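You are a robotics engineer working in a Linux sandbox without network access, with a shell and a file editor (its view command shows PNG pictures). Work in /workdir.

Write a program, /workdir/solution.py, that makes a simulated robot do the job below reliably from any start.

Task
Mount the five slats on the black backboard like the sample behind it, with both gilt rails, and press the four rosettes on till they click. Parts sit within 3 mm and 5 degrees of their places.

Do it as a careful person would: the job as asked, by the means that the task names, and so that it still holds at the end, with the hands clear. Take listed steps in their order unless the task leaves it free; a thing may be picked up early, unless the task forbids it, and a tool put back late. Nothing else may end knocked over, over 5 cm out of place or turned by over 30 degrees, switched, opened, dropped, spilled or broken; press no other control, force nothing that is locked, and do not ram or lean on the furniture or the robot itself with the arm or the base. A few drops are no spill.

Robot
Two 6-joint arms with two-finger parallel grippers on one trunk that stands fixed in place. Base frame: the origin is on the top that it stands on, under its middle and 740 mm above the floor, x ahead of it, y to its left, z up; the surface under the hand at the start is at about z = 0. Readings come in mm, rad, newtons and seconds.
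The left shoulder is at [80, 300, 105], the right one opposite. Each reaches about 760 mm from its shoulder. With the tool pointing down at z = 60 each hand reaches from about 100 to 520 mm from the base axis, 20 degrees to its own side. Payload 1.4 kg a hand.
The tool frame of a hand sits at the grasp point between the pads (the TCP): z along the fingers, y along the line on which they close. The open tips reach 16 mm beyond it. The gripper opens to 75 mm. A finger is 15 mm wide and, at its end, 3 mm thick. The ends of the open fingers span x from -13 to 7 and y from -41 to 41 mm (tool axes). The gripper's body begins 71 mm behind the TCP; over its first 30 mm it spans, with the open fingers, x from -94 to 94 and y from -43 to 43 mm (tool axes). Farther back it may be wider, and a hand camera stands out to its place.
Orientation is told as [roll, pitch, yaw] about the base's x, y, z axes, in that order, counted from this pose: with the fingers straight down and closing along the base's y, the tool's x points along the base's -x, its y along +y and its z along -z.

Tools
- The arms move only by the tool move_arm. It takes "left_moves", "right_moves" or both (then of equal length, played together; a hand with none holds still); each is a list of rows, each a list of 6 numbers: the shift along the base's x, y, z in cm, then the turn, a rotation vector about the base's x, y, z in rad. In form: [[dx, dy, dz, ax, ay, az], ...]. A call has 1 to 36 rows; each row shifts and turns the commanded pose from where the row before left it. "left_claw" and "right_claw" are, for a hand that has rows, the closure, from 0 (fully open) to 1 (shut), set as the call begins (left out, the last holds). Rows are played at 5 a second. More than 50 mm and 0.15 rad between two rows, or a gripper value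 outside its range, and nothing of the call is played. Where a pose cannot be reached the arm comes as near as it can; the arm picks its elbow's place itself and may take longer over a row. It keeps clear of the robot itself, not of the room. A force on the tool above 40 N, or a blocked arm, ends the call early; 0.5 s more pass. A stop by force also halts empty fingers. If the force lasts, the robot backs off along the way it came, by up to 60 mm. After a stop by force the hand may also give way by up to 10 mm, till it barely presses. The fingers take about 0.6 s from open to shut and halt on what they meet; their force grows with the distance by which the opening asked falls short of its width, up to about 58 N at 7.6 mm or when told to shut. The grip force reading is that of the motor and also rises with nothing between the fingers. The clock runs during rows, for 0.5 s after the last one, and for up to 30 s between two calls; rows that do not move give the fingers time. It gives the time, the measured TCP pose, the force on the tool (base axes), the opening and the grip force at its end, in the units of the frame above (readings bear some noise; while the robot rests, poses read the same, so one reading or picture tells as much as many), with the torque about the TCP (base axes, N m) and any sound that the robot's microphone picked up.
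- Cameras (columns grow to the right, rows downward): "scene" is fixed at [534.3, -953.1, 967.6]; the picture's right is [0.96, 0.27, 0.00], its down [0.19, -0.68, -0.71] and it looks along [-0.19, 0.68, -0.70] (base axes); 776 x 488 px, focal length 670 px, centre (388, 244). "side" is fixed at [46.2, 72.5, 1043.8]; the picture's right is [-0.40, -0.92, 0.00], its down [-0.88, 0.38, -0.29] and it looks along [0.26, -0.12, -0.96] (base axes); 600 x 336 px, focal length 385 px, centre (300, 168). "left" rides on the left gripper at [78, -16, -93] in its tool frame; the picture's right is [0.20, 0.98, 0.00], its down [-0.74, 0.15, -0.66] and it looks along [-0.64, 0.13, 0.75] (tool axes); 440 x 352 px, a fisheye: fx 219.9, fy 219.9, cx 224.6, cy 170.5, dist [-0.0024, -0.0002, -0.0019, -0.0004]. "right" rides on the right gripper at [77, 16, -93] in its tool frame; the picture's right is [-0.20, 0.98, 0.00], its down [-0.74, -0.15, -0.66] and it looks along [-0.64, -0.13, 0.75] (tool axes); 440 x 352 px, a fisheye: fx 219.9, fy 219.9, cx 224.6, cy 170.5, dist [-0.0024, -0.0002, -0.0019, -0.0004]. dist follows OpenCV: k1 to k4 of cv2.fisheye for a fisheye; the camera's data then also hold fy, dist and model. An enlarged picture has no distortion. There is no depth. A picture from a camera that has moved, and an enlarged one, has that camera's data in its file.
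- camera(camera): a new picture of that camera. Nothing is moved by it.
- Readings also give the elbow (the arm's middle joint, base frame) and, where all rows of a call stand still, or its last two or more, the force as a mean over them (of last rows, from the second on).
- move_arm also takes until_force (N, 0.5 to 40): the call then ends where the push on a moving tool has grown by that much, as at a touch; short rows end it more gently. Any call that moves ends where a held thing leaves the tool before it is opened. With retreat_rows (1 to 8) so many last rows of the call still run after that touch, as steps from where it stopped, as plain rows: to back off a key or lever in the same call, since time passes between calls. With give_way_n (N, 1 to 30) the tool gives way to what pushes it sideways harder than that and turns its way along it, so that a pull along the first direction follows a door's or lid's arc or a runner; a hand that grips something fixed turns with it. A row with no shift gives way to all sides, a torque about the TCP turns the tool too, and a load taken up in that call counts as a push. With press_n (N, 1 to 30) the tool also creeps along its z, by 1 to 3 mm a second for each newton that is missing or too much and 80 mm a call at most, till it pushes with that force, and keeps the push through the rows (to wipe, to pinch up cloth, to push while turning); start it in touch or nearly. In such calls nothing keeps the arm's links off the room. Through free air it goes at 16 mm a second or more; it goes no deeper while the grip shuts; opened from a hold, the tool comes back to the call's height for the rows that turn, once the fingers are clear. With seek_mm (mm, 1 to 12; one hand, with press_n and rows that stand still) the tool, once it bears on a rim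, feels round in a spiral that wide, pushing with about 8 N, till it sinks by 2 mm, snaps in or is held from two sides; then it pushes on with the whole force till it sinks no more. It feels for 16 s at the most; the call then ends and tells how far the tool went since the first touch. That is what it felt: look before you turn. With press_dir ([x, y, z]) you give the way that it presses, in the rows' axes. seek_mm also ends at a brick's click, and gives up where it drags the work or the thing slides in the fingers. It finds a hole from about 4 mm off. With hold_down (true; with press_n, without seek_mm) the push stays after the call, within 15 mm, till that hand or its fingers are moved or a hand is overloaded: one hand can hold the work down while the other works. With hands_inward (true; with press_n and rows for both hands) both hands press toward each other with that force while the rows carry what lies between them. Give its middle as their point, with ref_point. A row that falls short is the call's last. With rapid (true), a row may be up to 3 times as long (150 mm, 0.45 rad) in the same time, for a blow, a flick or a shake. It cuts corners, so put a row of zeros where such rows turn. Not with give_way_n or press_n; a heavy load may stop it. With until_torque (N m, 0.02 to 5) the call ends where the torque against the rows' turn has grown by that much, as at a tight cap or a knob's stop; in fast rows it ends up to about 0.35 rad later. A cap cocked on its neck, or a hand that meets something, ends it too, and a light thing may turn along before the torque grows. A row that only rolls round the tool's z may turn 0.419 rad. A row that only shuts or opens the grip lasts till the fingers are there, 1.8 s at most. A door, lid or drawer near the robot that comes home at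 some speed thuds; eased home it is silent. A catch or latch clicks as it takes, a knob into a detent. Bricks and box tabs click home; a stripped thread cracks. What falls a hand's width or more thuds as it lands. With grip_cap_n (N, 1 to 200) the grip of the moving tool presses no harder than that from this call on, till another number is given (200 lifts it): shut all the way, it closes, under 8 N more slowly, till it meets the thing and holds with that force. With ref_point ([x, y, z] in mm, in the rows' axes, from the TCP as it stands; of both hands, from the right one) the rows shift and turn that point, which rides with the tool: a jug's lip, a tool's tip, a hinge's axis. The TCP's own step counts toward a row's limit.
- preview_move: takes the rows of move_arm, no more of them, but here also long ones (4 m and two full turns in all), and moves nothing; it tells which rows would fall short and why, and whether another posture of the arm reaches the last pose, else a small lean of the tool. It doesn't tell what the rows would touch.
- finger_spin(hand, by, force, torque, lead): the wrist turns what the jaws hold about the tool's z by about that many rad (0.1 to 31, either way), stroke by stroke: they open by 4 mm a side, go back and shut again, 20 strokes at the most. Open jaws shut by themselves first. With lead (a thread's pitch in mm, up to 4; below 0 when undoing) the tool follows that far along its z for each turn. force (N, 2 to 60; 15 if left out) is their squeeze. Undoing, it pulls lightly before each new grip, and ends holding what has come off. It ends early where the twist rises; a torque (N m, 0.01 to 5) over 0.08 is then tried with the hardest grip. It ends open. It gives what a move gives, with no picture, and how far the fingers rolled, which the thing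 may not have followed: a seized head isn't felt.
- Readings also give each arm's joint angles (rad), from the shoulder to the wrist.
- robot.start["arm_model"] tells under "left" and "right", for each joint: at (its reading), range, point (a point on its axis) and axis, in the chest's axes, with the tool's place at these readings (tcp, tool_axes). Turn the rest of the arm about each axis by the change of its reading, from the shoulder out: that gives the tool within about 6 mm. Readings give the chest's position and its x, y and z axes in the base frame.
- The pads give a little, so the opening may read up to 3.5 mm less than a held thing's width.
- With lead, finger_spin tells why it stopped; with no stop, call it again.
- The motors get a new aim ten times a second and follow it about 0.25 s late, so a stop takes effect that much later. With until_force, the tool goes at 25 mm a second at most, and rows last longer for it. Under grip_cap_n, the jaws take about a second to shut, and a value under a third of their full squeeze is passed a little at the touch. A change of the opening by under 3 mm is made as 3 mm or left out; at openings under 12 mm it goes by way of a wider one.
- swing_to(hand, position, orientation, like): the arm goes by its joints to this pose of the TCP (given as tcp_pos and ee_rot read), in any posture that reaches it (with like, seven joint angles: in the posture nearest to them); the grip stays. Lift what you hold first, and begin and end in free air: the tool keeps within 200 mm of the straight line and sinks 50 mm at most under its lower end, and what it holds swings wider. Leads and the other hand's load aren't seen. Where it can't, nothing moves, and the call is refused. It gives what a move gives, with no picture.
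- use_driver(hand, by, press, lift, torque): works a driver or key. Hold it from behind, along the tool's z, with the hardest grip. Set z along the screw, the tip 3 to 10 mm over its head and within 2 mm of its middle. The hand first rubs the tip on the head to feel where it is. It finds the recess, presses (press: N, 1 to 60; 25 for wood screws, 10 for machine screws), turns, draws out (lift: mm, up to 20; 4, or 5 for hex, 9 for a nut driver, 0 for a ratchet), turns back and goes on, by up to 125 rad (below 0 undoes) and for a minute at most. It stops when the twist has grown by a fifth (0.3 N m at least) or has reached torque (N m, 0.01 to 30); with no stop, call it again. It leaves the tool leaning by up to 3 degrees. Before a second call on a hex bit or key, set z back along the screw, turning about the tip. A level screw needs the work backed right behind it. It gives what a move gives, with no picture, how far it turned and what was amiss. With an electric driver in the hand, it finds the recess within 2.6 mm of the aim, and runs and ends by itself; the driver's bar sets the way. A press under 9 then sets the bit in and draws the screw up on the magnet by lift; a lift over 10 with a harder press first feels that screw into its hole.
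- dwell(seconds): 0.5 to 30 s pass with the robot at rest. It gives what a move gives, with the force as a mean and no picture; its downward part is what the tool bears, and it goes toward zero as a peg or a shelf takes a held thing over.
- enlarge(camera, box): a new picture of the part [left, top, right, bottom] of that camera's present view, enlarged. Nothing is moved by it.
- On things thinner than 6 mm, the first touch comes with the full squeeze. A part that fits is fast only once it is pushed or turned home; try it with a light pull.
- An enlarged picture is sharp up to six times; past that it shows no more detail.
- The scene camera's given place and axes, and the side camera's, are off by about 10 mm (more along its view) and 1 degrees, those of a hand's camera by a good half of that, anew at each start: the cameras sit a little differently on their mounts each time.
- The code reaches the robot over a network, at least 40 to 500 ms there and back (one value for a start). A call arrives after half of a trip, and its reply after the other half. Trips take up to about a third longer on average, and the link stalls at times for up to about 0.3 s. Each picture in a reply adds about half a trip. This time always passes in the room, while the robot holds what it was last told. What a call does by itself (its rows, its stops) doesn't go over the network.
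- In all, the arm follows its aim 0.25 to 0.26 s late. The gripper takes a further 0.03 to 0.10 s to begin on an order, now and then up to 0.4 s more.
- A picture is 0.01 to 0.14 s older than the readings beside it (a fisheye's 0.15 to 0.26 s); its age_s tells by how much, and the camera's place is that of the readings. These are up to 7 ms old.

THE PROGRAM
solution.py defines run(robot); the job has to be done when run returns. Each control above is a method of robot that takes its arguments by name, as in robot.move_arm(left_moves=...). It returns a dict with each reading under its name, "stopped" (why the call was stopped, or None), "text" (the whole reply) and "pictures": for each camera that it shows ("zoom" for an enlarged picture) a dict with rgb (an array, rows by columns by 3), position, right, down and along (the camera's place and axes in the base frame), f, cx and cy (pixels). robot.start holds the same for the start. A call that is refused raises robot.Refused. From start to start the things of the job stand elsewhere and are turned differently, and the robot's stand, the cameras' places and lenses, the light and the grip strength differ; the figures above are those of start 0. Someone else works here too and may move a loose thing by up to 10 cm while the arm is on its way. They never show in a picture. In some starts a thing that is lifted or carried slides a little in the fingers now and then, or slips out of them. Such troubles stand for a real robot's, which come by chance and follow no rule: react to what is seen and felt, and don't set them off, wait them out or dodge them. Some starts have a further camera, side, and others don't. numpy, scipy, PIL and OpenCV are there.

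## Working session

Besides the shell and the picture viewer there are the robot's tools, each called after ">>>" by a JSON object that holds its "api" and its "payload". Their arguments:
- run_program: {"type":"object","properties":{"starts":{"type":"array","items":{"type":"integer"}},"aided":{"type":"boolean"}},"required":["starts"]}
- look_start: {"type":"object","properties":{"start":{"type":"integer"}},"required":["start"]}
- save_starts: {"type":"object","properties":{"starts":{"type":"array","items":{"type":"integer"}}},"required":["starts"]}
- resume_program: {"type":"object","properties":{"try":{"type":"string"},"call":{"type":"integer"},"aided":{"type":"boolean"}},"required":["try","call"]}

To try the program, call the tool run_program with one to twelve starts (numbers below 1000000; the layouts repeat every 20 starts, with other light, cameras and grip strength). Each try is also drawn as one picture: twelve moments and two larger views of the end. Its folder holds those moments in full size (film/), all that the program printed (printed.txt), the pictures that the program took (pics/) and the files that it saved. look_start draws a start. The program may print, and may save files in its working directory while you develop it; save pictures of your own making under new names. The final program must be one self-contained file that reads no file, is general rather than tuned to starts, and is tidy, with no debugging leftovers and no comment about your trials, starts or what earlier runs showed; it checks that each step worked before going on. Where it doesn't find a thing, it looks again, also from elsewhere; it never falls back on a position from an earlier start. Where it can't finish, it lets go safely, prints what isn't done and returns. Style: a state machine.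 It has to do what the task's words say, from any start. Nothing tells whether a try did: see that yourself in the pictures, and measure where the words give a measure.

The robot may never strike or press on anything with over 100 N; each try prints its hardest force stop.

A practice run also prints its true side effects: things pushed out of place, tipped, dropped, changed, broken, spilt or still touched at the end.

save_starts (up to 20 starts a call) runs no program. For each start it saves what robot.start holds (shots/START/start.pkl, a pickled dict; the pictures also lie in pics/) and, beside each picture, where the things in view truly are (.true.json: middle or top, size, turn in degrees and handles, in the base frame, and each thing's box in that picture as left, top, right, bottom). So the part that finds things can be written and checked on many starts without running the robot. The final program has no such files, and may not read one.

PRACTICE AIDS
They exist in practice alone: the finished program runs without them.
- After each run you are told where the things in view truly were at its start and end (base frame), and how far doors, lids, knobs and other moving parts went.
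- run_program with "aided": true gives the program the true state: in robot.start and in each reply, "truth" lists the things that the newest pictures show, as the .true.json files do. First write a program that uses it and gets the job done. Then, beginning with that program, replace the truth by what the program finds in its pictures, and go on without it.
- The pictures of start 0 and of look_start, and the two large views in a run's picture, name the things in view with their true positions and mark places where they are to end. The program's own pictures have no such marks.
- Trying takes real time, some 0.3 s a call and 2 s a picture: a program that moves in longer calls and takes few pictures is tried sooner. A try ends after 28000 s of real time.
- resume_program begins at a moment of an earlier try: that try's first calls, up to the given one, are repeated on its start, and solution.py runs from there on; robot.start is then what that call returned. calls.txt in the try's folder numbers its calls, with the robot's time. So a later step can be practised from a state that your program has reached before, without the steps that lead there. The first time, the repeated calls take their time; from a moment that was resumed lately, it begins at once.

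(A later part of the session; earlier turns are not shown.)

View /workdir/tmp/o.png

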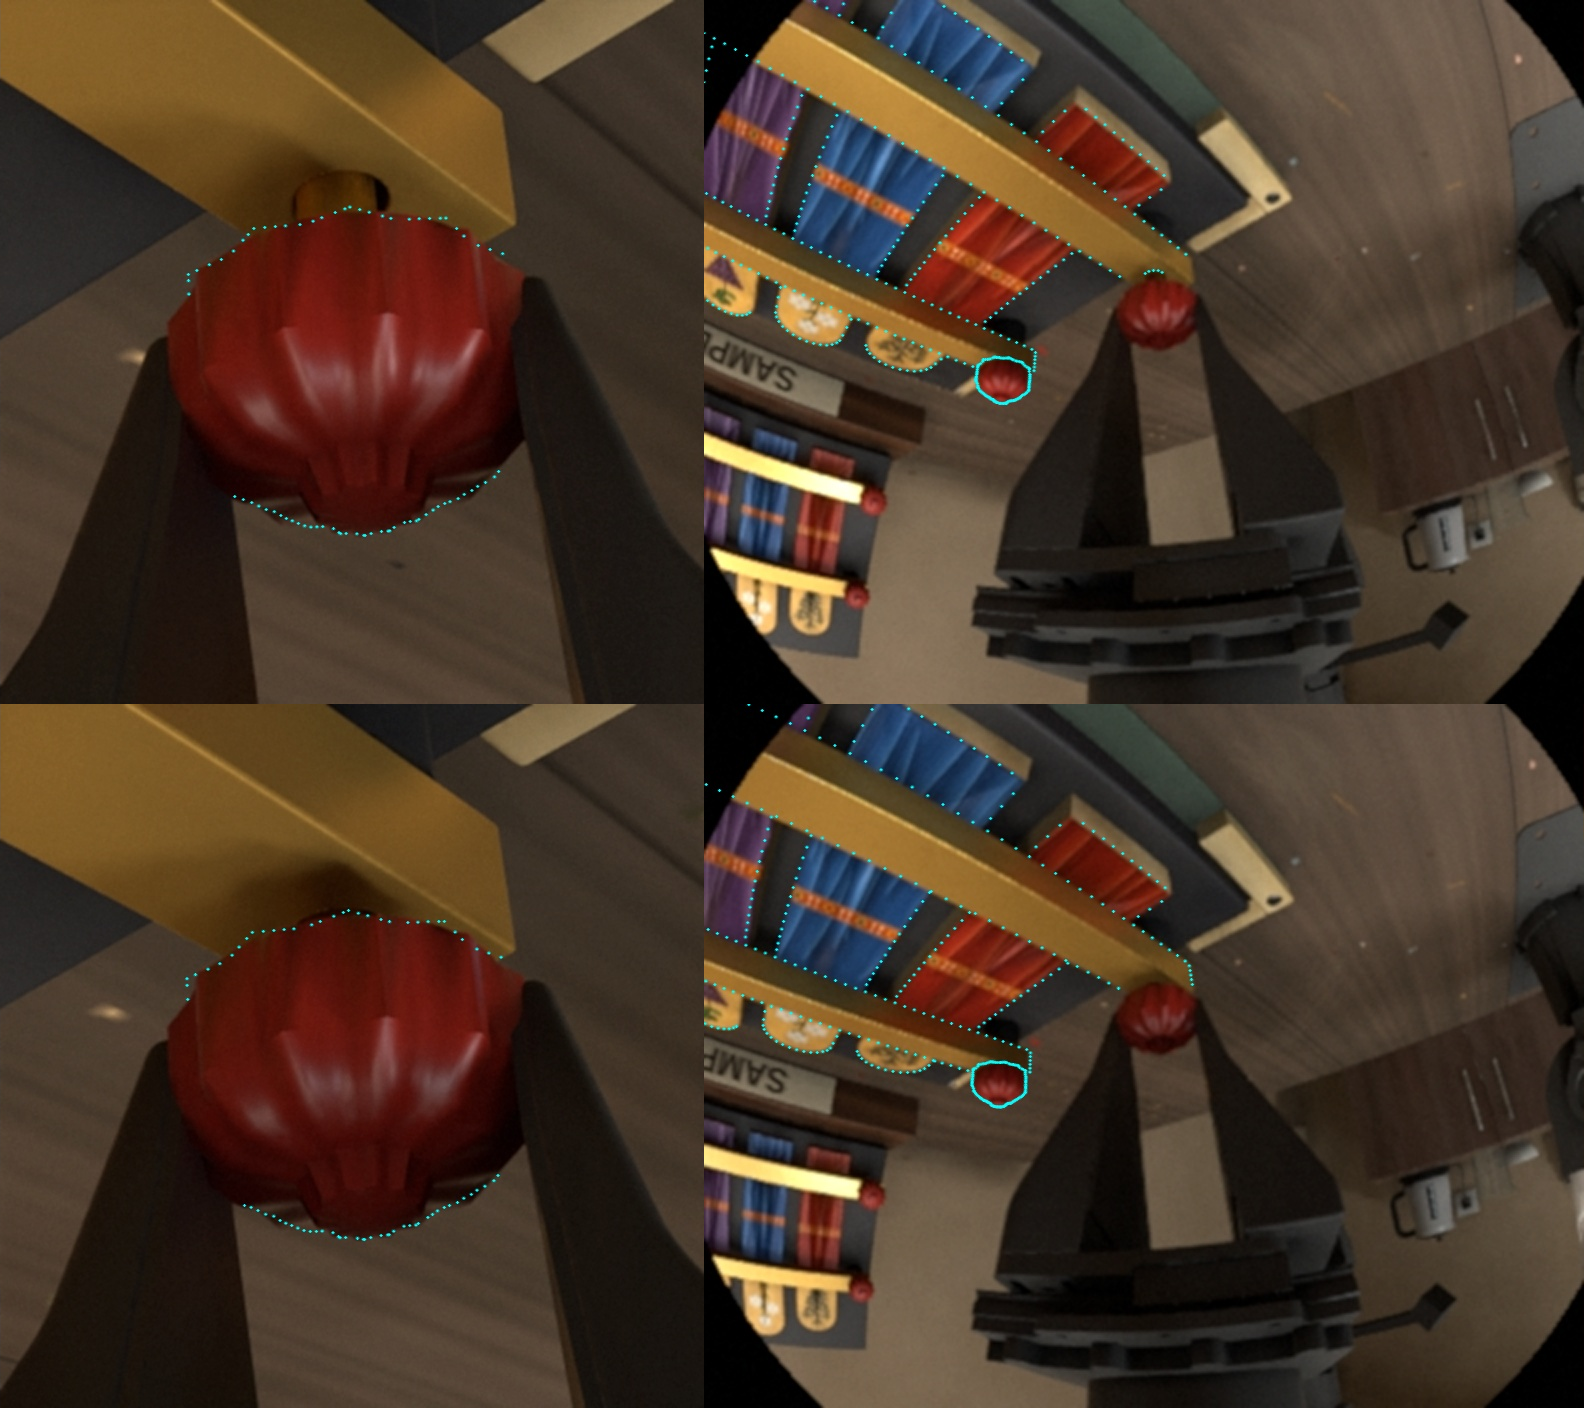

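```bash
cd /workdir && dev/build.sh final && wc -l solution.py && awk 'length>120' solution.py | wc -l && cat src/f_planning.py
```

```text
1971 solution.py
1971 solution.py
0


# ----------------------------------------------------------------------------
# Planning: which arm takes a part how, and where it puts it
# ----------------------------------------------------------------------------

LIFT_HEIGHT = 48.0
TRAVEL_HEIGHT = 88.0
CLEAR_OF_SAMPLE = 105.0
TURNING_LINE = -15.0
FARTHEST_ACROSS = 270.0
FINGER_ROOM = 5.5
STOP_COST = 6.0
# Where a slat passes from hand to hand, counted from between the arms' feet, and how near the hands come.
MEETING_AHEAD = 250.0
MEETING_HEIGHT = 160.0
HANDS_APART = 55.0


@dataclass
class Transfer:
    """One arm's carrying a part to a target, which lies on a seat or is a stop on the way."""

    arm: Arm
    grasp: Grasp
    source: np.ndarray
    target: np.ndarray
    seat: np.ndarray
    cost: float


def backed_off(tool, height):
    """A pose so much higher: straight up at first, then back along the fingers."""
    back = (height - 10.0) / tool[2, 2] if height > 10.0 else 0.0
    return raised(tool, min(height, 10.0)) @ pose(back * UP)


def way_out(tool, scene):
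    """The poses that lead from a working pose up into free air, away from the sample."""
    rise = max(LIFT_HEIGHT - tool[2, 3], 0.0)
    lifted = backed_off(tool, rise)
    x, y, z = lifted[:3, 3]
    free = [min(x, scene.sample[0, 3] - CLEAR_OF_SAMPLE), y, max(z, TRAVEL_HEIGHT)]
    return [raised(tool, min(rise, 10.0)), lifted, pose(free, tool[:3, :3])]


def clear_of_trunk(tool):
    """A pose drawn ahead if it lies so close before the trunk that the wrist can't turn there."""
    x, y, z = tool[:3, 3]
    return pose([max(x, TURNING_LINE) if abs(y) < 200 else x, y, z], tool[:3, :3])


class Planner:
    """Plans the next transfer of one part in the scene as it stands."""

    def __init__(self, arms, scene, part, shape=None):
        self.arms, self.scene, self.part, self.shape = arms, scene, part, shape or part.shape
        self.solids = (Backboard.solids() + scene.sample_solids() + scene.part_solids(without=(part,))
                       + [solid for arm in arms for solid in arm.robot_solids()])
        self.backs = [inv(frame) for _, frame in self.solids]
        self.skins = [apply(frame, solid.skin()) for solid, frame in self.solids]
        self.tops = np.array([skin[:, 2].max() for skin in self.skins])
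        opening = self.shape.width + 2 * FINGER_ROOM
        self.tips = Gripper.fingers(opening, 0, 3)
        self.hand = Gripper.fingers(opening, 2) + [Gripper.body, Gripper.wrist]
        self.known_costs = {}
        self.start = levelled(part.pose)

    def clearance(self, bodies, frame, floor):
        """How near the bodies at the frame come to the things that stand higher than the floor."""
        corners = apply(frame, np.vstack([body.corners for body in bodies]))
        low, high, back = corners.min(axis=0) - 15, corners.max(axis=0) + 15, inv(frame)
        nearest = 15.0 if floor else min(15.0, corners[:, 2].min())
        for index in np.flatnonzero(self.tops > max(floor, low[2])):
            nearest = min(nearest, self.solids[index][0].distance(apply(self.backs[index], corners)).min())
            skin = self.skins[index]
            close = apply(back, skin[((skin > low) & (skin < high)).all(axis=1)])
            nearest = min([nearest] + [body.distance(close).min() for body in bodies if len(close)])
        return nearest

    def working_cost(self, arm, tool, floor):
        """How awkward it is for the arm to work at a tool pose; infinite if it can't."""
        key = (arm.hand, tool.round(2).tobytes())
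        if key not in self.known_costs:
            self.known_costs[key] = np.inf
            angles, miss = arm.solve(tool, margin=0.08)
            above, lifted, free = way_out(tool, self.scene)
            reaches = miss < 1.0 and max(arm.solve(step)[1] for step in (lifted, free)) < 4.0
            if reaches and arm.side * tool[1, 3] > -FARTHEST_ACROSS:
                steps = [tool, above, lifted] + arm.between(lifted, free, 30.0)
                hand = self.hand + [arm.lens, Gripper.motor(angles[5])]
                tips_room = min(self.clearance(self.tips, step, floor + 4) for step in steps)
                hand_room = min(self.clearance(hand, step, 0) for step in steps)
                if tips_room > -3.0 and hand_room > 2.0:
                    slack = np.minimum(angles - arm.linkage.limits[0], arm.linkage.limits[1] - angles)
                    squeeze = max(7.0 - tips_room, 7.0 - hand_room / 2, 0)
                    self.known_costs[key] = 25 * np.maximum(0.4 - slack, 0).sum() + squeeze ** 2 / 3
        return self.known_costs[key]

    def taking_cost(self, arm, grasp, source):
        """How awkward it is to take the part from a pose; the sample should not hide it from the camera."""
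        tool = source @ grasp.pose
        if any(giver.held and norm((giver.tool - tool)[:3, 3]) < HANDS_APART for giver in self.arms):
            return np.inf
        eye = (source @ backed_off(grasp.pose, 30.0) @ arm.eye)[:3, 3]
        corners = apply(source, self.shape.solid.corners)
        hidden = [solid.hides(apply(inv(frame), eye), apply(inv(frame), corners), -3.0)
                  for solid, frame in self.scene.sample_solids()]
        return grasp.cost + self.working_cost(arm, tool, source[2, 3]) + 20 * np.any(hidden, axis=0).mean()

    def clears(self, frame):
        """Whether the part, carried at the frame, keeps clear of the tall things."""
        return self.clearance([self.shape.solid], frame, TRAVEL_HEIGHT - 20) > 10

    def way_up(self, tool, grip):
        """The way out with the part in hand: one that lies under a shoulder is drawn out before it rises."""
        above, lifted, free = way_out(tool, self.scene)
        shifts = (pose([ahead, 0, 0]) for ahead in range(0, 151, 30))
        shift = next((shift for shift in shifts if self.clears(shift @ free @ grip)), np.eye(4))
        return [above, lifted, shift @ lifted, shift @ free]

    def carrying_way(self, arm, grip, start, end):
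        """The poses on the way between two tool poses, and whether the held part clears the tall things
        on it. Where the straight way won't do, the part is drawn back from the sample while it turns."""
        ends = [self.way_up(tool, grip)[-1] for tool in (start, end)]
        for way in ([], [pose([TURNING_LINE, *tool[1:3, 3]], tool[:3, :3]) for tool in ends]):
            corners = [ends[0], *way, ends[1]]
            steps = [step for leg in zip(corners, corners[1:]) for step in arm.between(*leg, 30.0)]
            if all(self.clears(step @ grip) for step in steps) and all(arm.solve(step)[1] < 4.0 for step in way):
                return way, True
        return way, False

    def best_transfer(self, source, targets, on_seat):
        """The least awkward transfer from a pose to one of the targets, or None."""
        shape, best, limit = self.shape, None, np.inf
        for grasp, arm in itertools.product(sorted(shape.grasps, key=lambda each: each.cost), self.arms):
            if grasp.cost >= limit or (on_seat and not (grasp.mounts and shape.mounts_from(source))):
                continue
            taking = self.taking_cost(arm, grasp, source)
            taking += 5.0 * self.part.failed_grasps[grasp] * (source is self.start)
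            for target, turn in itertools.product(targets, shape.turns) if taking < limit else ():
                turned = target @ turn
                tool = turned @ grasp.pose
                yaw = tool_angles(tool)[0]
                facing = abs(wrapped(yaw - arm.heading(tool))) / 10
                # A red rosette can't be told from a red slat, so the camera should look past it outward.
                facing += 10 * max(-np.sin(yaw) * np.sign(target[1, 3]), 0) * (on_seat and shape.pressed)
                cost = taking + facing + self.working_cost(arm, tool, target[2, 3])
                if cost < limit and self.carrying_way(arm, inv(grasp.pose), source @ grasp.pose, tool)[1]:
                    best, limit = Transfer(arm, grasp, source, turned, target if on_seat else None, cost), cost
        return best

    def stops(self):
        """Free places where the part can be laid down to be taken anew, by either arm."""
        body = [self.shape.solid]
        return [stop for stop in self.shape.stops if self.clearance(body, stop, stop[2, 3] + 4) > 3.0]

    def next_transfer(self):
        """The first transfer of the cheapest route to a seat, or None if there is no route."""
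        seats = self.scene.free_seats(self.part)
        if self.shape.face_down:
            x, y, _ = np.mean([apply(arm.base, arm.linkage.points[0]) for arm in self.arms], axis=0)
            return self.best_transfer(self.start, [pose([x + MEETING_AHEAD, y, MEETING_HEIGHT])], on_seat=False)
        if self.shape.on_side:
            righted = Planner(self.arms, self.scene, self.part, Rail())
            stops = [stop for stop in righted.stops() if righted.best_transfer(stop, seats, on_seat=True)]
            return self.best_transfer(self.start, stops, on_seat=False)
        routes, best, limit = [(0.0, None, self.start)], None, np.inf
        for _ in range(3):
            for cost, first, place in routes:
                last = self.best_transfer(place, seats, on_seat=True)
                if last and cost + last.cost < limit:
                    best, limit = first or last, cost + last.cost
            onward = []
            for stop in self.stops():
                legs = [(cost + STOP_COST + leg.cost, first or leg, stop) for cost, first, place in routes
                        if cost + STOP_COST < limit and place is not stop
                        and (leg := self.best_transfer(place, [stop], on_seat=False))]
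                onward += [min(legs, key=lambda route: route[0])] if legs else []
            routes = onward
        return best
```

```bash
cd /workdir && cat src/g_job.py
```

```text
# ----------------------------------------------------------------------------
# The job, as a state machine
# ----------------------------------------------------------------------------

class State(Enum):
    SURVEY = auto()
    CHOOSE = auto()
    SEARCH = auto()
    APPROACH = auto()
    GRASP = auto()
    OFFER = auto()
    TAKE_OVER = auto()
    CARRY = auto()
    ALIGN = auto()
    LOWER = auto()
    PRESS = auto()
    RELEASE = auto()
    INSPECT = auto()
    FINISH = auto()
    DONE = auto()


# Tool poses for the left arm, mirrored for the right: x, y, z, yaw and lean (degrees).
# The first two are in the robot's base frame, since the world frame is not yet known then.
BOARD_SEARCH = [(250, 20, 110, 0, 5), (280, -30, 100, 0, 5), (280, 100, 110, 0, 5), (200, 60, 110, 0, 5)]
BESIDE_BOARD = (300, 300, 110, 0, 5)
CALIBRATION = [(0, 90, 110, 0, 5), (30, 30, 90, 30, 10), (0, 50, 100, -15, 28), (10, 20, 90, -50, 10),
               (0, 30, 105, -95, 12), (45, 60, 88, -118, 0), (55, 90, 90, -50, 0)]
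SAMPLE_VIEWS = [(70, 50, 190, 0, 45), (20, 80, 200, -10, 45)]
TABLE_VIEWS = [(-95, 310, 105, 0, 0), (20, 290, 110, 0, 5), (130, 300, 110, 0, 5), (215, 300, 100, 0, 10)]
BOARD_VIEWS = [(0, 70, 110, 0, 5), (120, 110, 100, -10, 5), (-110, 60, 110, -40, 5)]
PARKING = (0, 410, 105, 10, 5)

JUST_SEEN = Search((4, 4, 2, 0.006, 0.006, 0.05), 4.5)
LYING = Search((15, 15, 2, 0.006, 0.006, 0.2), 10.0)
TUMBLED = Search((15, 15, 10, 0.2, 0.1, 0.2), 14.0)
SLID = Search((12, 6, 8, 0.12, 0.2, 0.15), 14.0)

HOVER = 5.0
TRIES_IN_A_ROW = 5
MOST_TRIES = 15
MOST_LOWERINGS = 6


def station(arm, x, y, z, yaw, lean):
    return tool_pose([x, arm.side * y, z], arm.side * np.radians(yaw), np.radians(lean))


def hole_misses(shape, frame, target):
    """How far the holes lie from their places at the most: sideways, and too high."""
    misses = apply(frame, shape.holes) - apply(target, shape.holes)
    return norm(misses[:, :2], axis=1).max(), misses[:, 2].max()


def likeliest_offset(failures, facing):
    """Where a part most likely goes onto its pins, given the offsets at which it came down on them.
    The camera is least sure of its place in the direction in which the hand faces."""
    offsets = grid(*[np.arange(-3, 3.1, 0.25)] * 2, [0])
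    odds = np.exp(-norm(offsets @ rotation(facing * UP) / [1.3, 0.85, 1], axis=1) ** 2 / 2)
    for failure in failures:
        odds *= 1.02 - np.exp(-(norm((offsets - failure)[:, :2], axis=1) / 1.4) ** 4)
    return offsets[odds.argmax()]


def without_spin(shape, frame, like):
    """A round part's pose without the turn that only tells where its ribs stand."""
    return frame @ flat_pose(0, 0, 0, yaw_of(inv(frame) @ like)) if shape.pressed else frame


class Job:
    def __init__(self, robot):
        self.robot = robot
        self.arms = [Arm(robot, "left"), Arm(robot, "right")]
        self.parked = set(self.arms)
        self.scene = Scene()
        self.unchecked = []
        self.part = None
        self.transfer = None
        self.landing = None
        self.failed_offsets = []

    @property
    def arm(self):
        return self.transfer.arm

    def run(self):
        state = State.SURVEY
        while state is not State.DONE:
            try:
                state = getattr(self, state.name.lower())()
            except self.robot.Refused as refusal:
                print(f"The robot refused a call: {refusal}")
                state = State.DONE if state is State.FINISH else State.FINISH

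    # Moving and looking

    def travel(self, arm, goal, **options):
        """Takes the tool through free air to the goal, with the other arm out of the way."""
        if not all(self.park(other) for other in self.arms if other is not arm and not other.held):
            return False
        self.parked.discard(arm)
        if not self.rise(arm) or (arm.held and arm.empty):
            return False
        way_down = self.way_up(arm, goal)[::-1]
        if arm.held:
            way, _ = Planner(self.arms, self.scene, arm.held).carrying_way(arm, arm.grip, arm.tool, goal)
        else:
            way = [clear_of_trunk(arm.tool), clear_of_trunk(way_down[0])]
        return arm.move(*way, *way_down, goal, **options)

    def way_up(self, arm, tool):
        if arm.held:
            return Planner(self.arms, self.scene, arm.held).way_up(tool, arm.grip)
        return way_out(tool, self.scene)

    def rise(self, arm):
        """Takes the tool up into free air; gives whether it got there."""
        for _ in range(3):
            if arm.tool[2, 3] > TRAVEL_HEIGHT - 8 and arm.tool[0, 3] < self.scene.sample[0, 3] - CLEAR_OF_SAMPLE + 8:
                return True
            arm.move(*self.way_up(arm, arm.tool))
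        return arm.tool[2, 3] > TRAVEL_HEIGHT - 20

    def park(self, arm):
        """Takes an arm out of the way, if it isn't; gives whether it got there."""
        if arm not in self.parked and self.rise(arm) and arm.move(clear_of_trunk(arm.tool), station(arm, *PARKING)):
            self.parked.add(arm)
        return arm in self.parked

    def view_from(self, arm, place):
        self.travel(arm, station(arm, *place), opening=Gripper.full_opening)
        return View(arm, self.scene)

    def views_past_fingers(self, arm, place):
        """Two views from one place, so that the second shows what the open fingers hide in the first."""
        first = self.view_from(arm, place)
        arm.set_opening(Gripper.narrow_opening)
        return [first, View(arm, self.scene)]

    def close_look(self, view, guess, *searches):
        """Measures the current part in a view, with enlarged pictures where they help."""
        for points in self.part.shape.details:
            view.zoom(apply(guess, points))
        return view.measure(self.part, guess, *searches)

    def note_place(self, part, found):
        """Notes where a part was measured, and whether that is home on a seat."""
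        shape, seats = part.shape, self.scene.free_seats(part) if part.clicked or not part.shape.pressed else []
        part.pose, part.seat = without_spin(shape, found, part.pose), None
        for seat, turn in itertools.product(seats, shape.turns):
            aside, above = hole_misses(shape, found, seat @ turn)
            if aside < 5.0 and abs(above) < 4.0:
                part.pose, part.seat = flat_pose(*seat[:3, 3], yaw_of(found)), seat

    # Getting to know the arms and the scene

    def calibrate(self, arm):
        """Finds the backboard with the arm's camera and calibrates the arm on it."""
        for place in BOARD_SEARCH:
            arm.move(station(arm, *place), settle=True, opening=Gripper.full_opening)
            arm.balance_white()
            view = View(arm, self.scene)
            if view.find_backboard(reach=500.0):
                break
        else:
            arm.move(station(arm, *BESIDE_BOARD))
            return False
        drift = view.tool @ inv(arm.tool)
        turn = flat_pose(0, 0, 0, yaw_of(drift))
        arm.base = pose((view.tool[:3, 3] - apply(turn, arm.tool[:3, 3])) * [1, 1, 0]) @ turn
        arm.calibrate(view.camera)
        for place in CALIBRATION:
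            arm.move(station(arm, *place), settle=True)
            view = View(arm, self.scene)
            arm.pictures.append(view.pictures[0])
            if view.find_backboard(reach=30.0):
                arm.calibrate(view.camera)
        self.parked.discard(arm)
        return len(arm.sightings) >= 4

    def survey(self):
        table, order = TableMap(self.scene), None
        for arm in self.arms:
            arm.set_opening(Gripper.full_opening)
        for arm in self.arms:
            if not self.calibrate(arm):
                print(f"The {arm.hand} hand's camera could not find the backboard.")
                return State.FINISH
            for place in SAMPLE_VIEWS:
                order = order or self.view_from(arm, place).read_sample()
            for place in TABLE_VIEWS[::-1]:
                table.add(self.views_past_fingers(arm, place))
            self.park(arm)
        if order is None:
            print("The sample could not be read.")
            return State.FINISH
        slats = [Part(Slat(colour), [seat]) for colour, seat in zip(order, Backboard.slat_seats())]
        # The outer slats come first: they may have to change hands on the bare board.
        self.scene.parts = (sorted(slats, key=lambda slat: -abs(slat.seats[0][1, 3]))
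                            + [Part(Rail(), Backboard.rail_seats()) for _ in range(2)]
                            + [Part(Rosette(), Backboard.rosette_seats()) for _ in range(4)])
        for part in self.scene.parts:
            part.pose, _ = table.find(part, part.shape)
        self.scene.other_wood = table.other_wood()
        return State.CHOOSE

    # Fetching a part

    def choose(self):
        """Picks the next part, layer by layer, and plans its transfer."""
        waiting = [part for part in self.scene.parts if part.seat is None]
        layer = [part for part in waiting if part.shape.layer == waiting[0].shape.layer]
        if self.unchecked and not any(part.shape.layer == self.unchecked[0].shape.layer for part in layer):
            return State.INSPECT
        hopeful = [part for part in layer if part.tries < MOST_TRIES]
        if not hopeful:
            return State.FINISH
        # A part that gives trouble waits till its fellows are out of the way.
        self.part = min(hopeful, key=lambda part: part.tries // TRIES_IN_A_ROW)
        self.part.tries += 1
        self.transfer = self.part.pose is not None and Planner(self.arms, self.scene, self.part).next_transfer()
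        return State.APPROACH if self.transfer else State.SEARCH

    def search(self):
        """Looks for the part anew, first near where it was last known to be."""
        part, table = self.part, TableMap(self.scene)
        near = np.zeros(3) if part.pose is None else part.pose[:3, 3]
        part.pose = None
        places = sorted(itertools.product(self.arms, TABLE_VIEWS + BOARD_VIEWS),
                        key=lambda each: norm(station(each[0], *each[1])[:3, 3] + [40, 0, 0] - near))
        at_hand = [View(arm, self.scene) for arm in self.arms if arm not in self.parked]
        for views in itertools.chain([at_hand], itertools.starmap(self.views_past_fingers, places)):
            table.add(views)
            finds = [(shape, *table.find(part, shape)) for shape in part.shape.ways_up()]
            shape, found, likeness = max(finds, key=lambda find: find[2])
            if likeness > 0.6:
                break
        part.shape, part.pose = shape, found
        return State.CHOOSE

    def approach(self):
        """Measures the part from just above it, and checks that the planned grasp still fits."""
        part, arm, grasp = self.part, self.arm, self.transfer.grasp
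        above = backed_off(part.pose @ grasp.pose, 30.0)
        if not self.travel(arm, above, settle=True, opening=part.shape.width + 2 * FINGER_ROOM):
            part.failed_grasps[grasp] += 1
            return State.CHOOSE
        view = View(arm, self.scene)
        if Backboard.slab.distance(part.pose[None, :3, 3])[0] < 30.0:
            view.register()
        planned = part.shape
        found = self.close_look(view, part.pose, LYING, TUMBLED)
        for shape in planned.ways_up()[1:] if found is None else ():
            part.shape = shape
            found = view.measure(part, part.pose, LYING, TUMBLED)
        if found is None:
            part.shape = planned
            part.false_places.append(part.pose)
            part.failed_grasps[grasp] += 1
            return State.SEARCH
        self.note_place(part, found)
        moved, _ = hole_misses(part.shape, part.pose, self.transfer.source)
        cost = Planner(self.arms, self.scene, part).taking_cost(arm, grasp, levelled(part.pose))
        as_planned = part.shape is planned and part.seat is None and moved < 15.0 and cost < self.transfer.cost + 5.0
        if as_planned and isinstance(part.shape, Rail) and grasp.mounts:
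            as_planned = self.confirm_rail(view)
        return State.GRASP if as_planned else State.CHOOSE

    def confirm_rail(self, view):
        """A rail's long edges tell neither how far along it lies nor which way up, so its nearer hole has to
        show. If it doesn't, the rail reaches farther or, where it does end there, lies on its side."""
        part = self.part
        hole = min(part.shape.holes, key=lambda each: norm(apply(part.pose, each) - view.camera[:3, 3]))
        if view.fit(lambda _: part.shape.rim(hole).moved(part.pose), part.pose, [0.001] * 6, [0.7]).support > 0.35:
            return True
        beyond = hole + np.outer([20, 24, 28], unit(hole)) + part.shape.paint_height * UP
        if view.paint_at(part, apply(part.pose, beyond)).sum() < 0:
            part.shape = TippedRail()
        else:
            part.pose = part.pose @ pose(20 * unit(hole))
        return False

    def steer_round(self, arm, grasp):
        """Steers the open fingers round the part; gives whether they got there."""
        part = self.part
        goals = [part.pose @ raised(grasp.pose, 10.0), part.pose @ grasp.pose]
        for _ in range(3):
            if not arm.descend(*goals, stride=8.0):
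                return False
            found = self.close_look(View(arm, self.scene), part.pose, JUST_SEEN, LYING)
            if found is None:
                return False
            part.pose = without_spin(part.shape, found, part.pose)
            goals = [part.pose @ grasp.pose]
            if (np.abs(goals[0] - arm.tool)[:3, 3] < [1.8, 1.8, 2.5]).all():
                break
        return True

    def take_hold(self, arm, grasp):
        """Shuts the fingers on the part, or else withdraws them; gives whether they hold it."""
        part = self.part
        if self.steer_round(arm, grasp):
            arm.grip = inv(arm.tool) @ part.pose
            arm.grip[1, 3] -= apply(arm.grip, UP * part.shape.height / 2)[1]
            arm.set_opening(0.0)
            if part.shape.fits(arm.opening):
                arm.held, arm.clicked, self.failed_offsets = part, False, []
                return True
            part.shape = next((shape for shape in part.shape.ways_up() if shape.fits(arm.opening)), part.shape)
            arm.set_opening(part.shape.width + 2 * FINGER_ROOM)
        arm.back_up()
        part.failed_grasps[grasp] += 1
        return False

    def grasp(self):
        if not self.take_hold(self.arm, self.transfer.grasp):
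            return State.CHOOSE
        self.transfer.source = self.part.pose
        return State.OFFER if self.part.shape.face_down else State.CARRY

    # Turning a face-down slat over

    def offer(self):
        """Holds the slat out on edge, with its face toward the other hand."""
        arm = self.arm
        goal = self.transfer.target @ inv(arm.grip)
        upright = tool_pose([*goal[:2, 3], TRAVEL_HEIGHT], 0.0, tool_angles(arm.tool)[1])
        arrived = self.travel(arm, upright) and arm.move(goal, settle=True)
        if arm.empty:
            return self.part_lost()
        return State.TAKE_OVER if arrived else self.take_back()

    def take_over(self):
        """The other hand takes the slat from the front, to lay it down face up."""
        part, giver, face_down = self.part, self.arm, self.part.shape
        part.shape, part.pose = Slat(face_down.colour), giver.tool @ giver.grip @ face_down.flip
        transfer, found = Planner(self.arms, self.scene, part).next_transfer(), None
        if transfer and self.travel(transfer.arm, part.pose @ backed_off(transfer.grasp.pose, 40.0),
                                    settle=True, opening=Gripper.full_opening):
            found = View(transfer.arm, self.scene).measure(part, part.pose, SLID, TUMBLED)
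        if found is not None:
            part.pose = found
            if self.take_hold(transfer.arm, transfer.grasp):
                giver.set_opening(Gripper.full_opening)
                giver.held = None
                giver.move(giver.tool @ pose(-50.0 * UP), stride=15.0)
                self.transfer = replace(transfer, source=transfer.target)
                return State.CARRY
        part.shape = face_down
        return self.take_back()

    # Mounting it

    def look_at_held_part(self):
        """A view from the carrying hand, and whether the part could be measured in the fingers."""
        arm, view = self.arm, View(self.arm, self.scene)
        guess = view.tool @ arm.grip
        found = self.close_look(view, guess, Search(self.part.shape.doubt_in_fingers, 4.5), SLID)
        if found is not None:
            arm.grip = inv(view.tool) @ without_spin(self.part.shape, found, guess)
        view.register()
        return view, found is not None

    def part_lost(self):
        arm = self.arm
        self.part.pose, self.part.clicked, arm.held = arm.tool @ arm.grip, arm.clicked, None
        return State.SEARCH

    def take_back(self):
        """Gives the transfer up: the part is laid down where it was taken from."""
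        self.part.failed_grasps[self.transfer.grasp] += 1
        self.transfer = replace(self.transfer, target=self.transfer.source, seat=None)
        return State.CARRY

    def carry(self):
        arm, transfer = self.arm, self.transfer
        tool = transfer.target @ inv(arm.grip)
        above = backed_off(tool, 30.0) if transfer.seat is None else raised(tool, TRAVEL_HEIGHT - tool[2, 3])
        arrived = any(not arm.empty and self.travel(arm, above, settle=True) for _ in range(2))
        if arm.empty:
            return self.part_lost()
        if arrived:
            return State.ALIGN
        return State.FINISH if transfer.target is transfer.source else self.take_back()

    def align(self):
        """Steers the part, as it sits in the fingers, to just above its target."""
        arm, shape, transfer = self.arm, self.part.shape, self.transfer
        target = pose(likeliest_offset(self.failed_offsets, tool_angles(arm.tool)[0])) @ transfer.target
        hover = raised(target, HOVER + (shape.plunge if transfer.seat is not None else 6.0))
        for tolerance in (0.8, 0.8, 1.0, 1.3, 1.6, 2.0):
            view, seen = self.look_at_held_part()
            if not seen and transfer.seat is not None:
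                return self.take_back()
            self.landing = view.aim(target @ inv(arm.grip))
            aside, above = hole_misses(shape, view.tool @ arm.grip, hover)
            if aside < tolerance * (1 if transfer.seat is not None else 3) and abs(above) < 3.0:
                break
            arm.move(view.aim(hover @ inv(arm.grip)), stride=15.0, settle=True)
            if arm.empty:
                return self.part_lost()
            if shape.pressed and arm.clicked:
                return State.RELEASE
        return State.LOWER

    def lower(self):
        """Lowers the part, and checks that it has gone onto its pins."""
        arm, shape, transfer = self.arm, self.part.shape, self.transfer
        if transfer.seat is not None and shape.pressed:
            arm.feel_in(12)
            down = arm.clicked
        else:
            down = arm.descend(raised(self.landing, -1.0), stride=3.0) and transfer.seat is None
        if arm.empty:
            arm.back_up()
            return self.part_lost()
        if down or transfer.target is transfer.source:
            return State.RELEASE
        if transfer.seat is None:
            arm.back_up()
            return self.take_back()
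        view, _ = self.look_at_held_part()
        found = view.tool @ arm.grip
        aside, above = hole_misses(shape, found, transfer.target)
        if aside < 4.0 and above < 0.6 * shape.plunge:
            return State.PRESS if shape.pressed else State.RELEASE
        if shape.pressed:
            arm.ease_off()
            if arm.clicked:
                return State.RELEASE
        arm.back_up()
        self.failed_offsets.append((found - transfer.target)[:3, 3])
        if len(self.failed_offsets) < MOST_LOWERINGS:
            return State.CARRY
        self.part.tries += TRIES_IN_A_ROW - 1
        return self.take_back()

    def press(self):
        self.arm.press_home()
        return State.RELEASE

    def let_go(self):
        arm = self.arm
        arm.set_opening(self.part.shape.width + 8.0)
        arm.held = None
        arm.move(backed_off(arm.tool, 28.0), stride=8.0)

    def release(self):
        """Lets the part go, and checks from above how it has come to rest."""
        part = self.part
        self.let_go()
        part.pose, part.clicked = self.transfer.target, self.arm.clicked
        if part.shape.on_side and part.pose is not self.transfer.source:
            part.shape, part.pose = Rail(), on_table(part.pose)
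        view = View(self.arm, self.scene)
        view.register()
        found = self.close_look(view, part.pose, JUST_SEEN, LYING, TUMBLED)
        if found is None:
            return State.SEARCH
        self.note_place(part, found)
        if part.seat is not None:
            self.unchecked.append(part)
        return State.CHOOSE

    # Ending

    def inspect(self):
        """Checks a finished layer once more; a part that has left its seat is fetched anew."""
        for arm, place in itertools.product(self.arms, BOARD_VIEWS[:2]):
            if self.unchecked:
                view = self.view_from(arm, place)
                view.register()
                self.unchecked = [part for part in self.unchecked if not self.still_home(view, part)]
        for part in self.unchecked:
            part.seat = None
        self.unchecked = []
        return State.CHOOSE

    def still_home(self, view, part):
        found = view.measure(part, part.pose, JUST_SEEN)
        return found is not None and np.abs(hole_misses(part.shape, found, part.pose)).max() < 3.0

    def finish(self):
        if self.transfer and self.arm.held:
            arm, source = self.arm, self.transfer.source
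            self.travel(arm, raised(source @ inv(arm.grip), 30.0))
            arm.descend(raised(arm.tool, (source - arm.tool @ arm.grip)[2, 3]), stride=3.0)
            self.let_go()
        for arm in self.arms:
            self.park(arm)
        if not self.scene.parts:
            print("Not done: nothing is mounted.")
        for part in self.scene.parts:
            if part.seat is None:
                print(f"Not done: one {part.shape.name} is not mounted.")
        return State.DONE


def run(robot):
    Job(robot).run()
```

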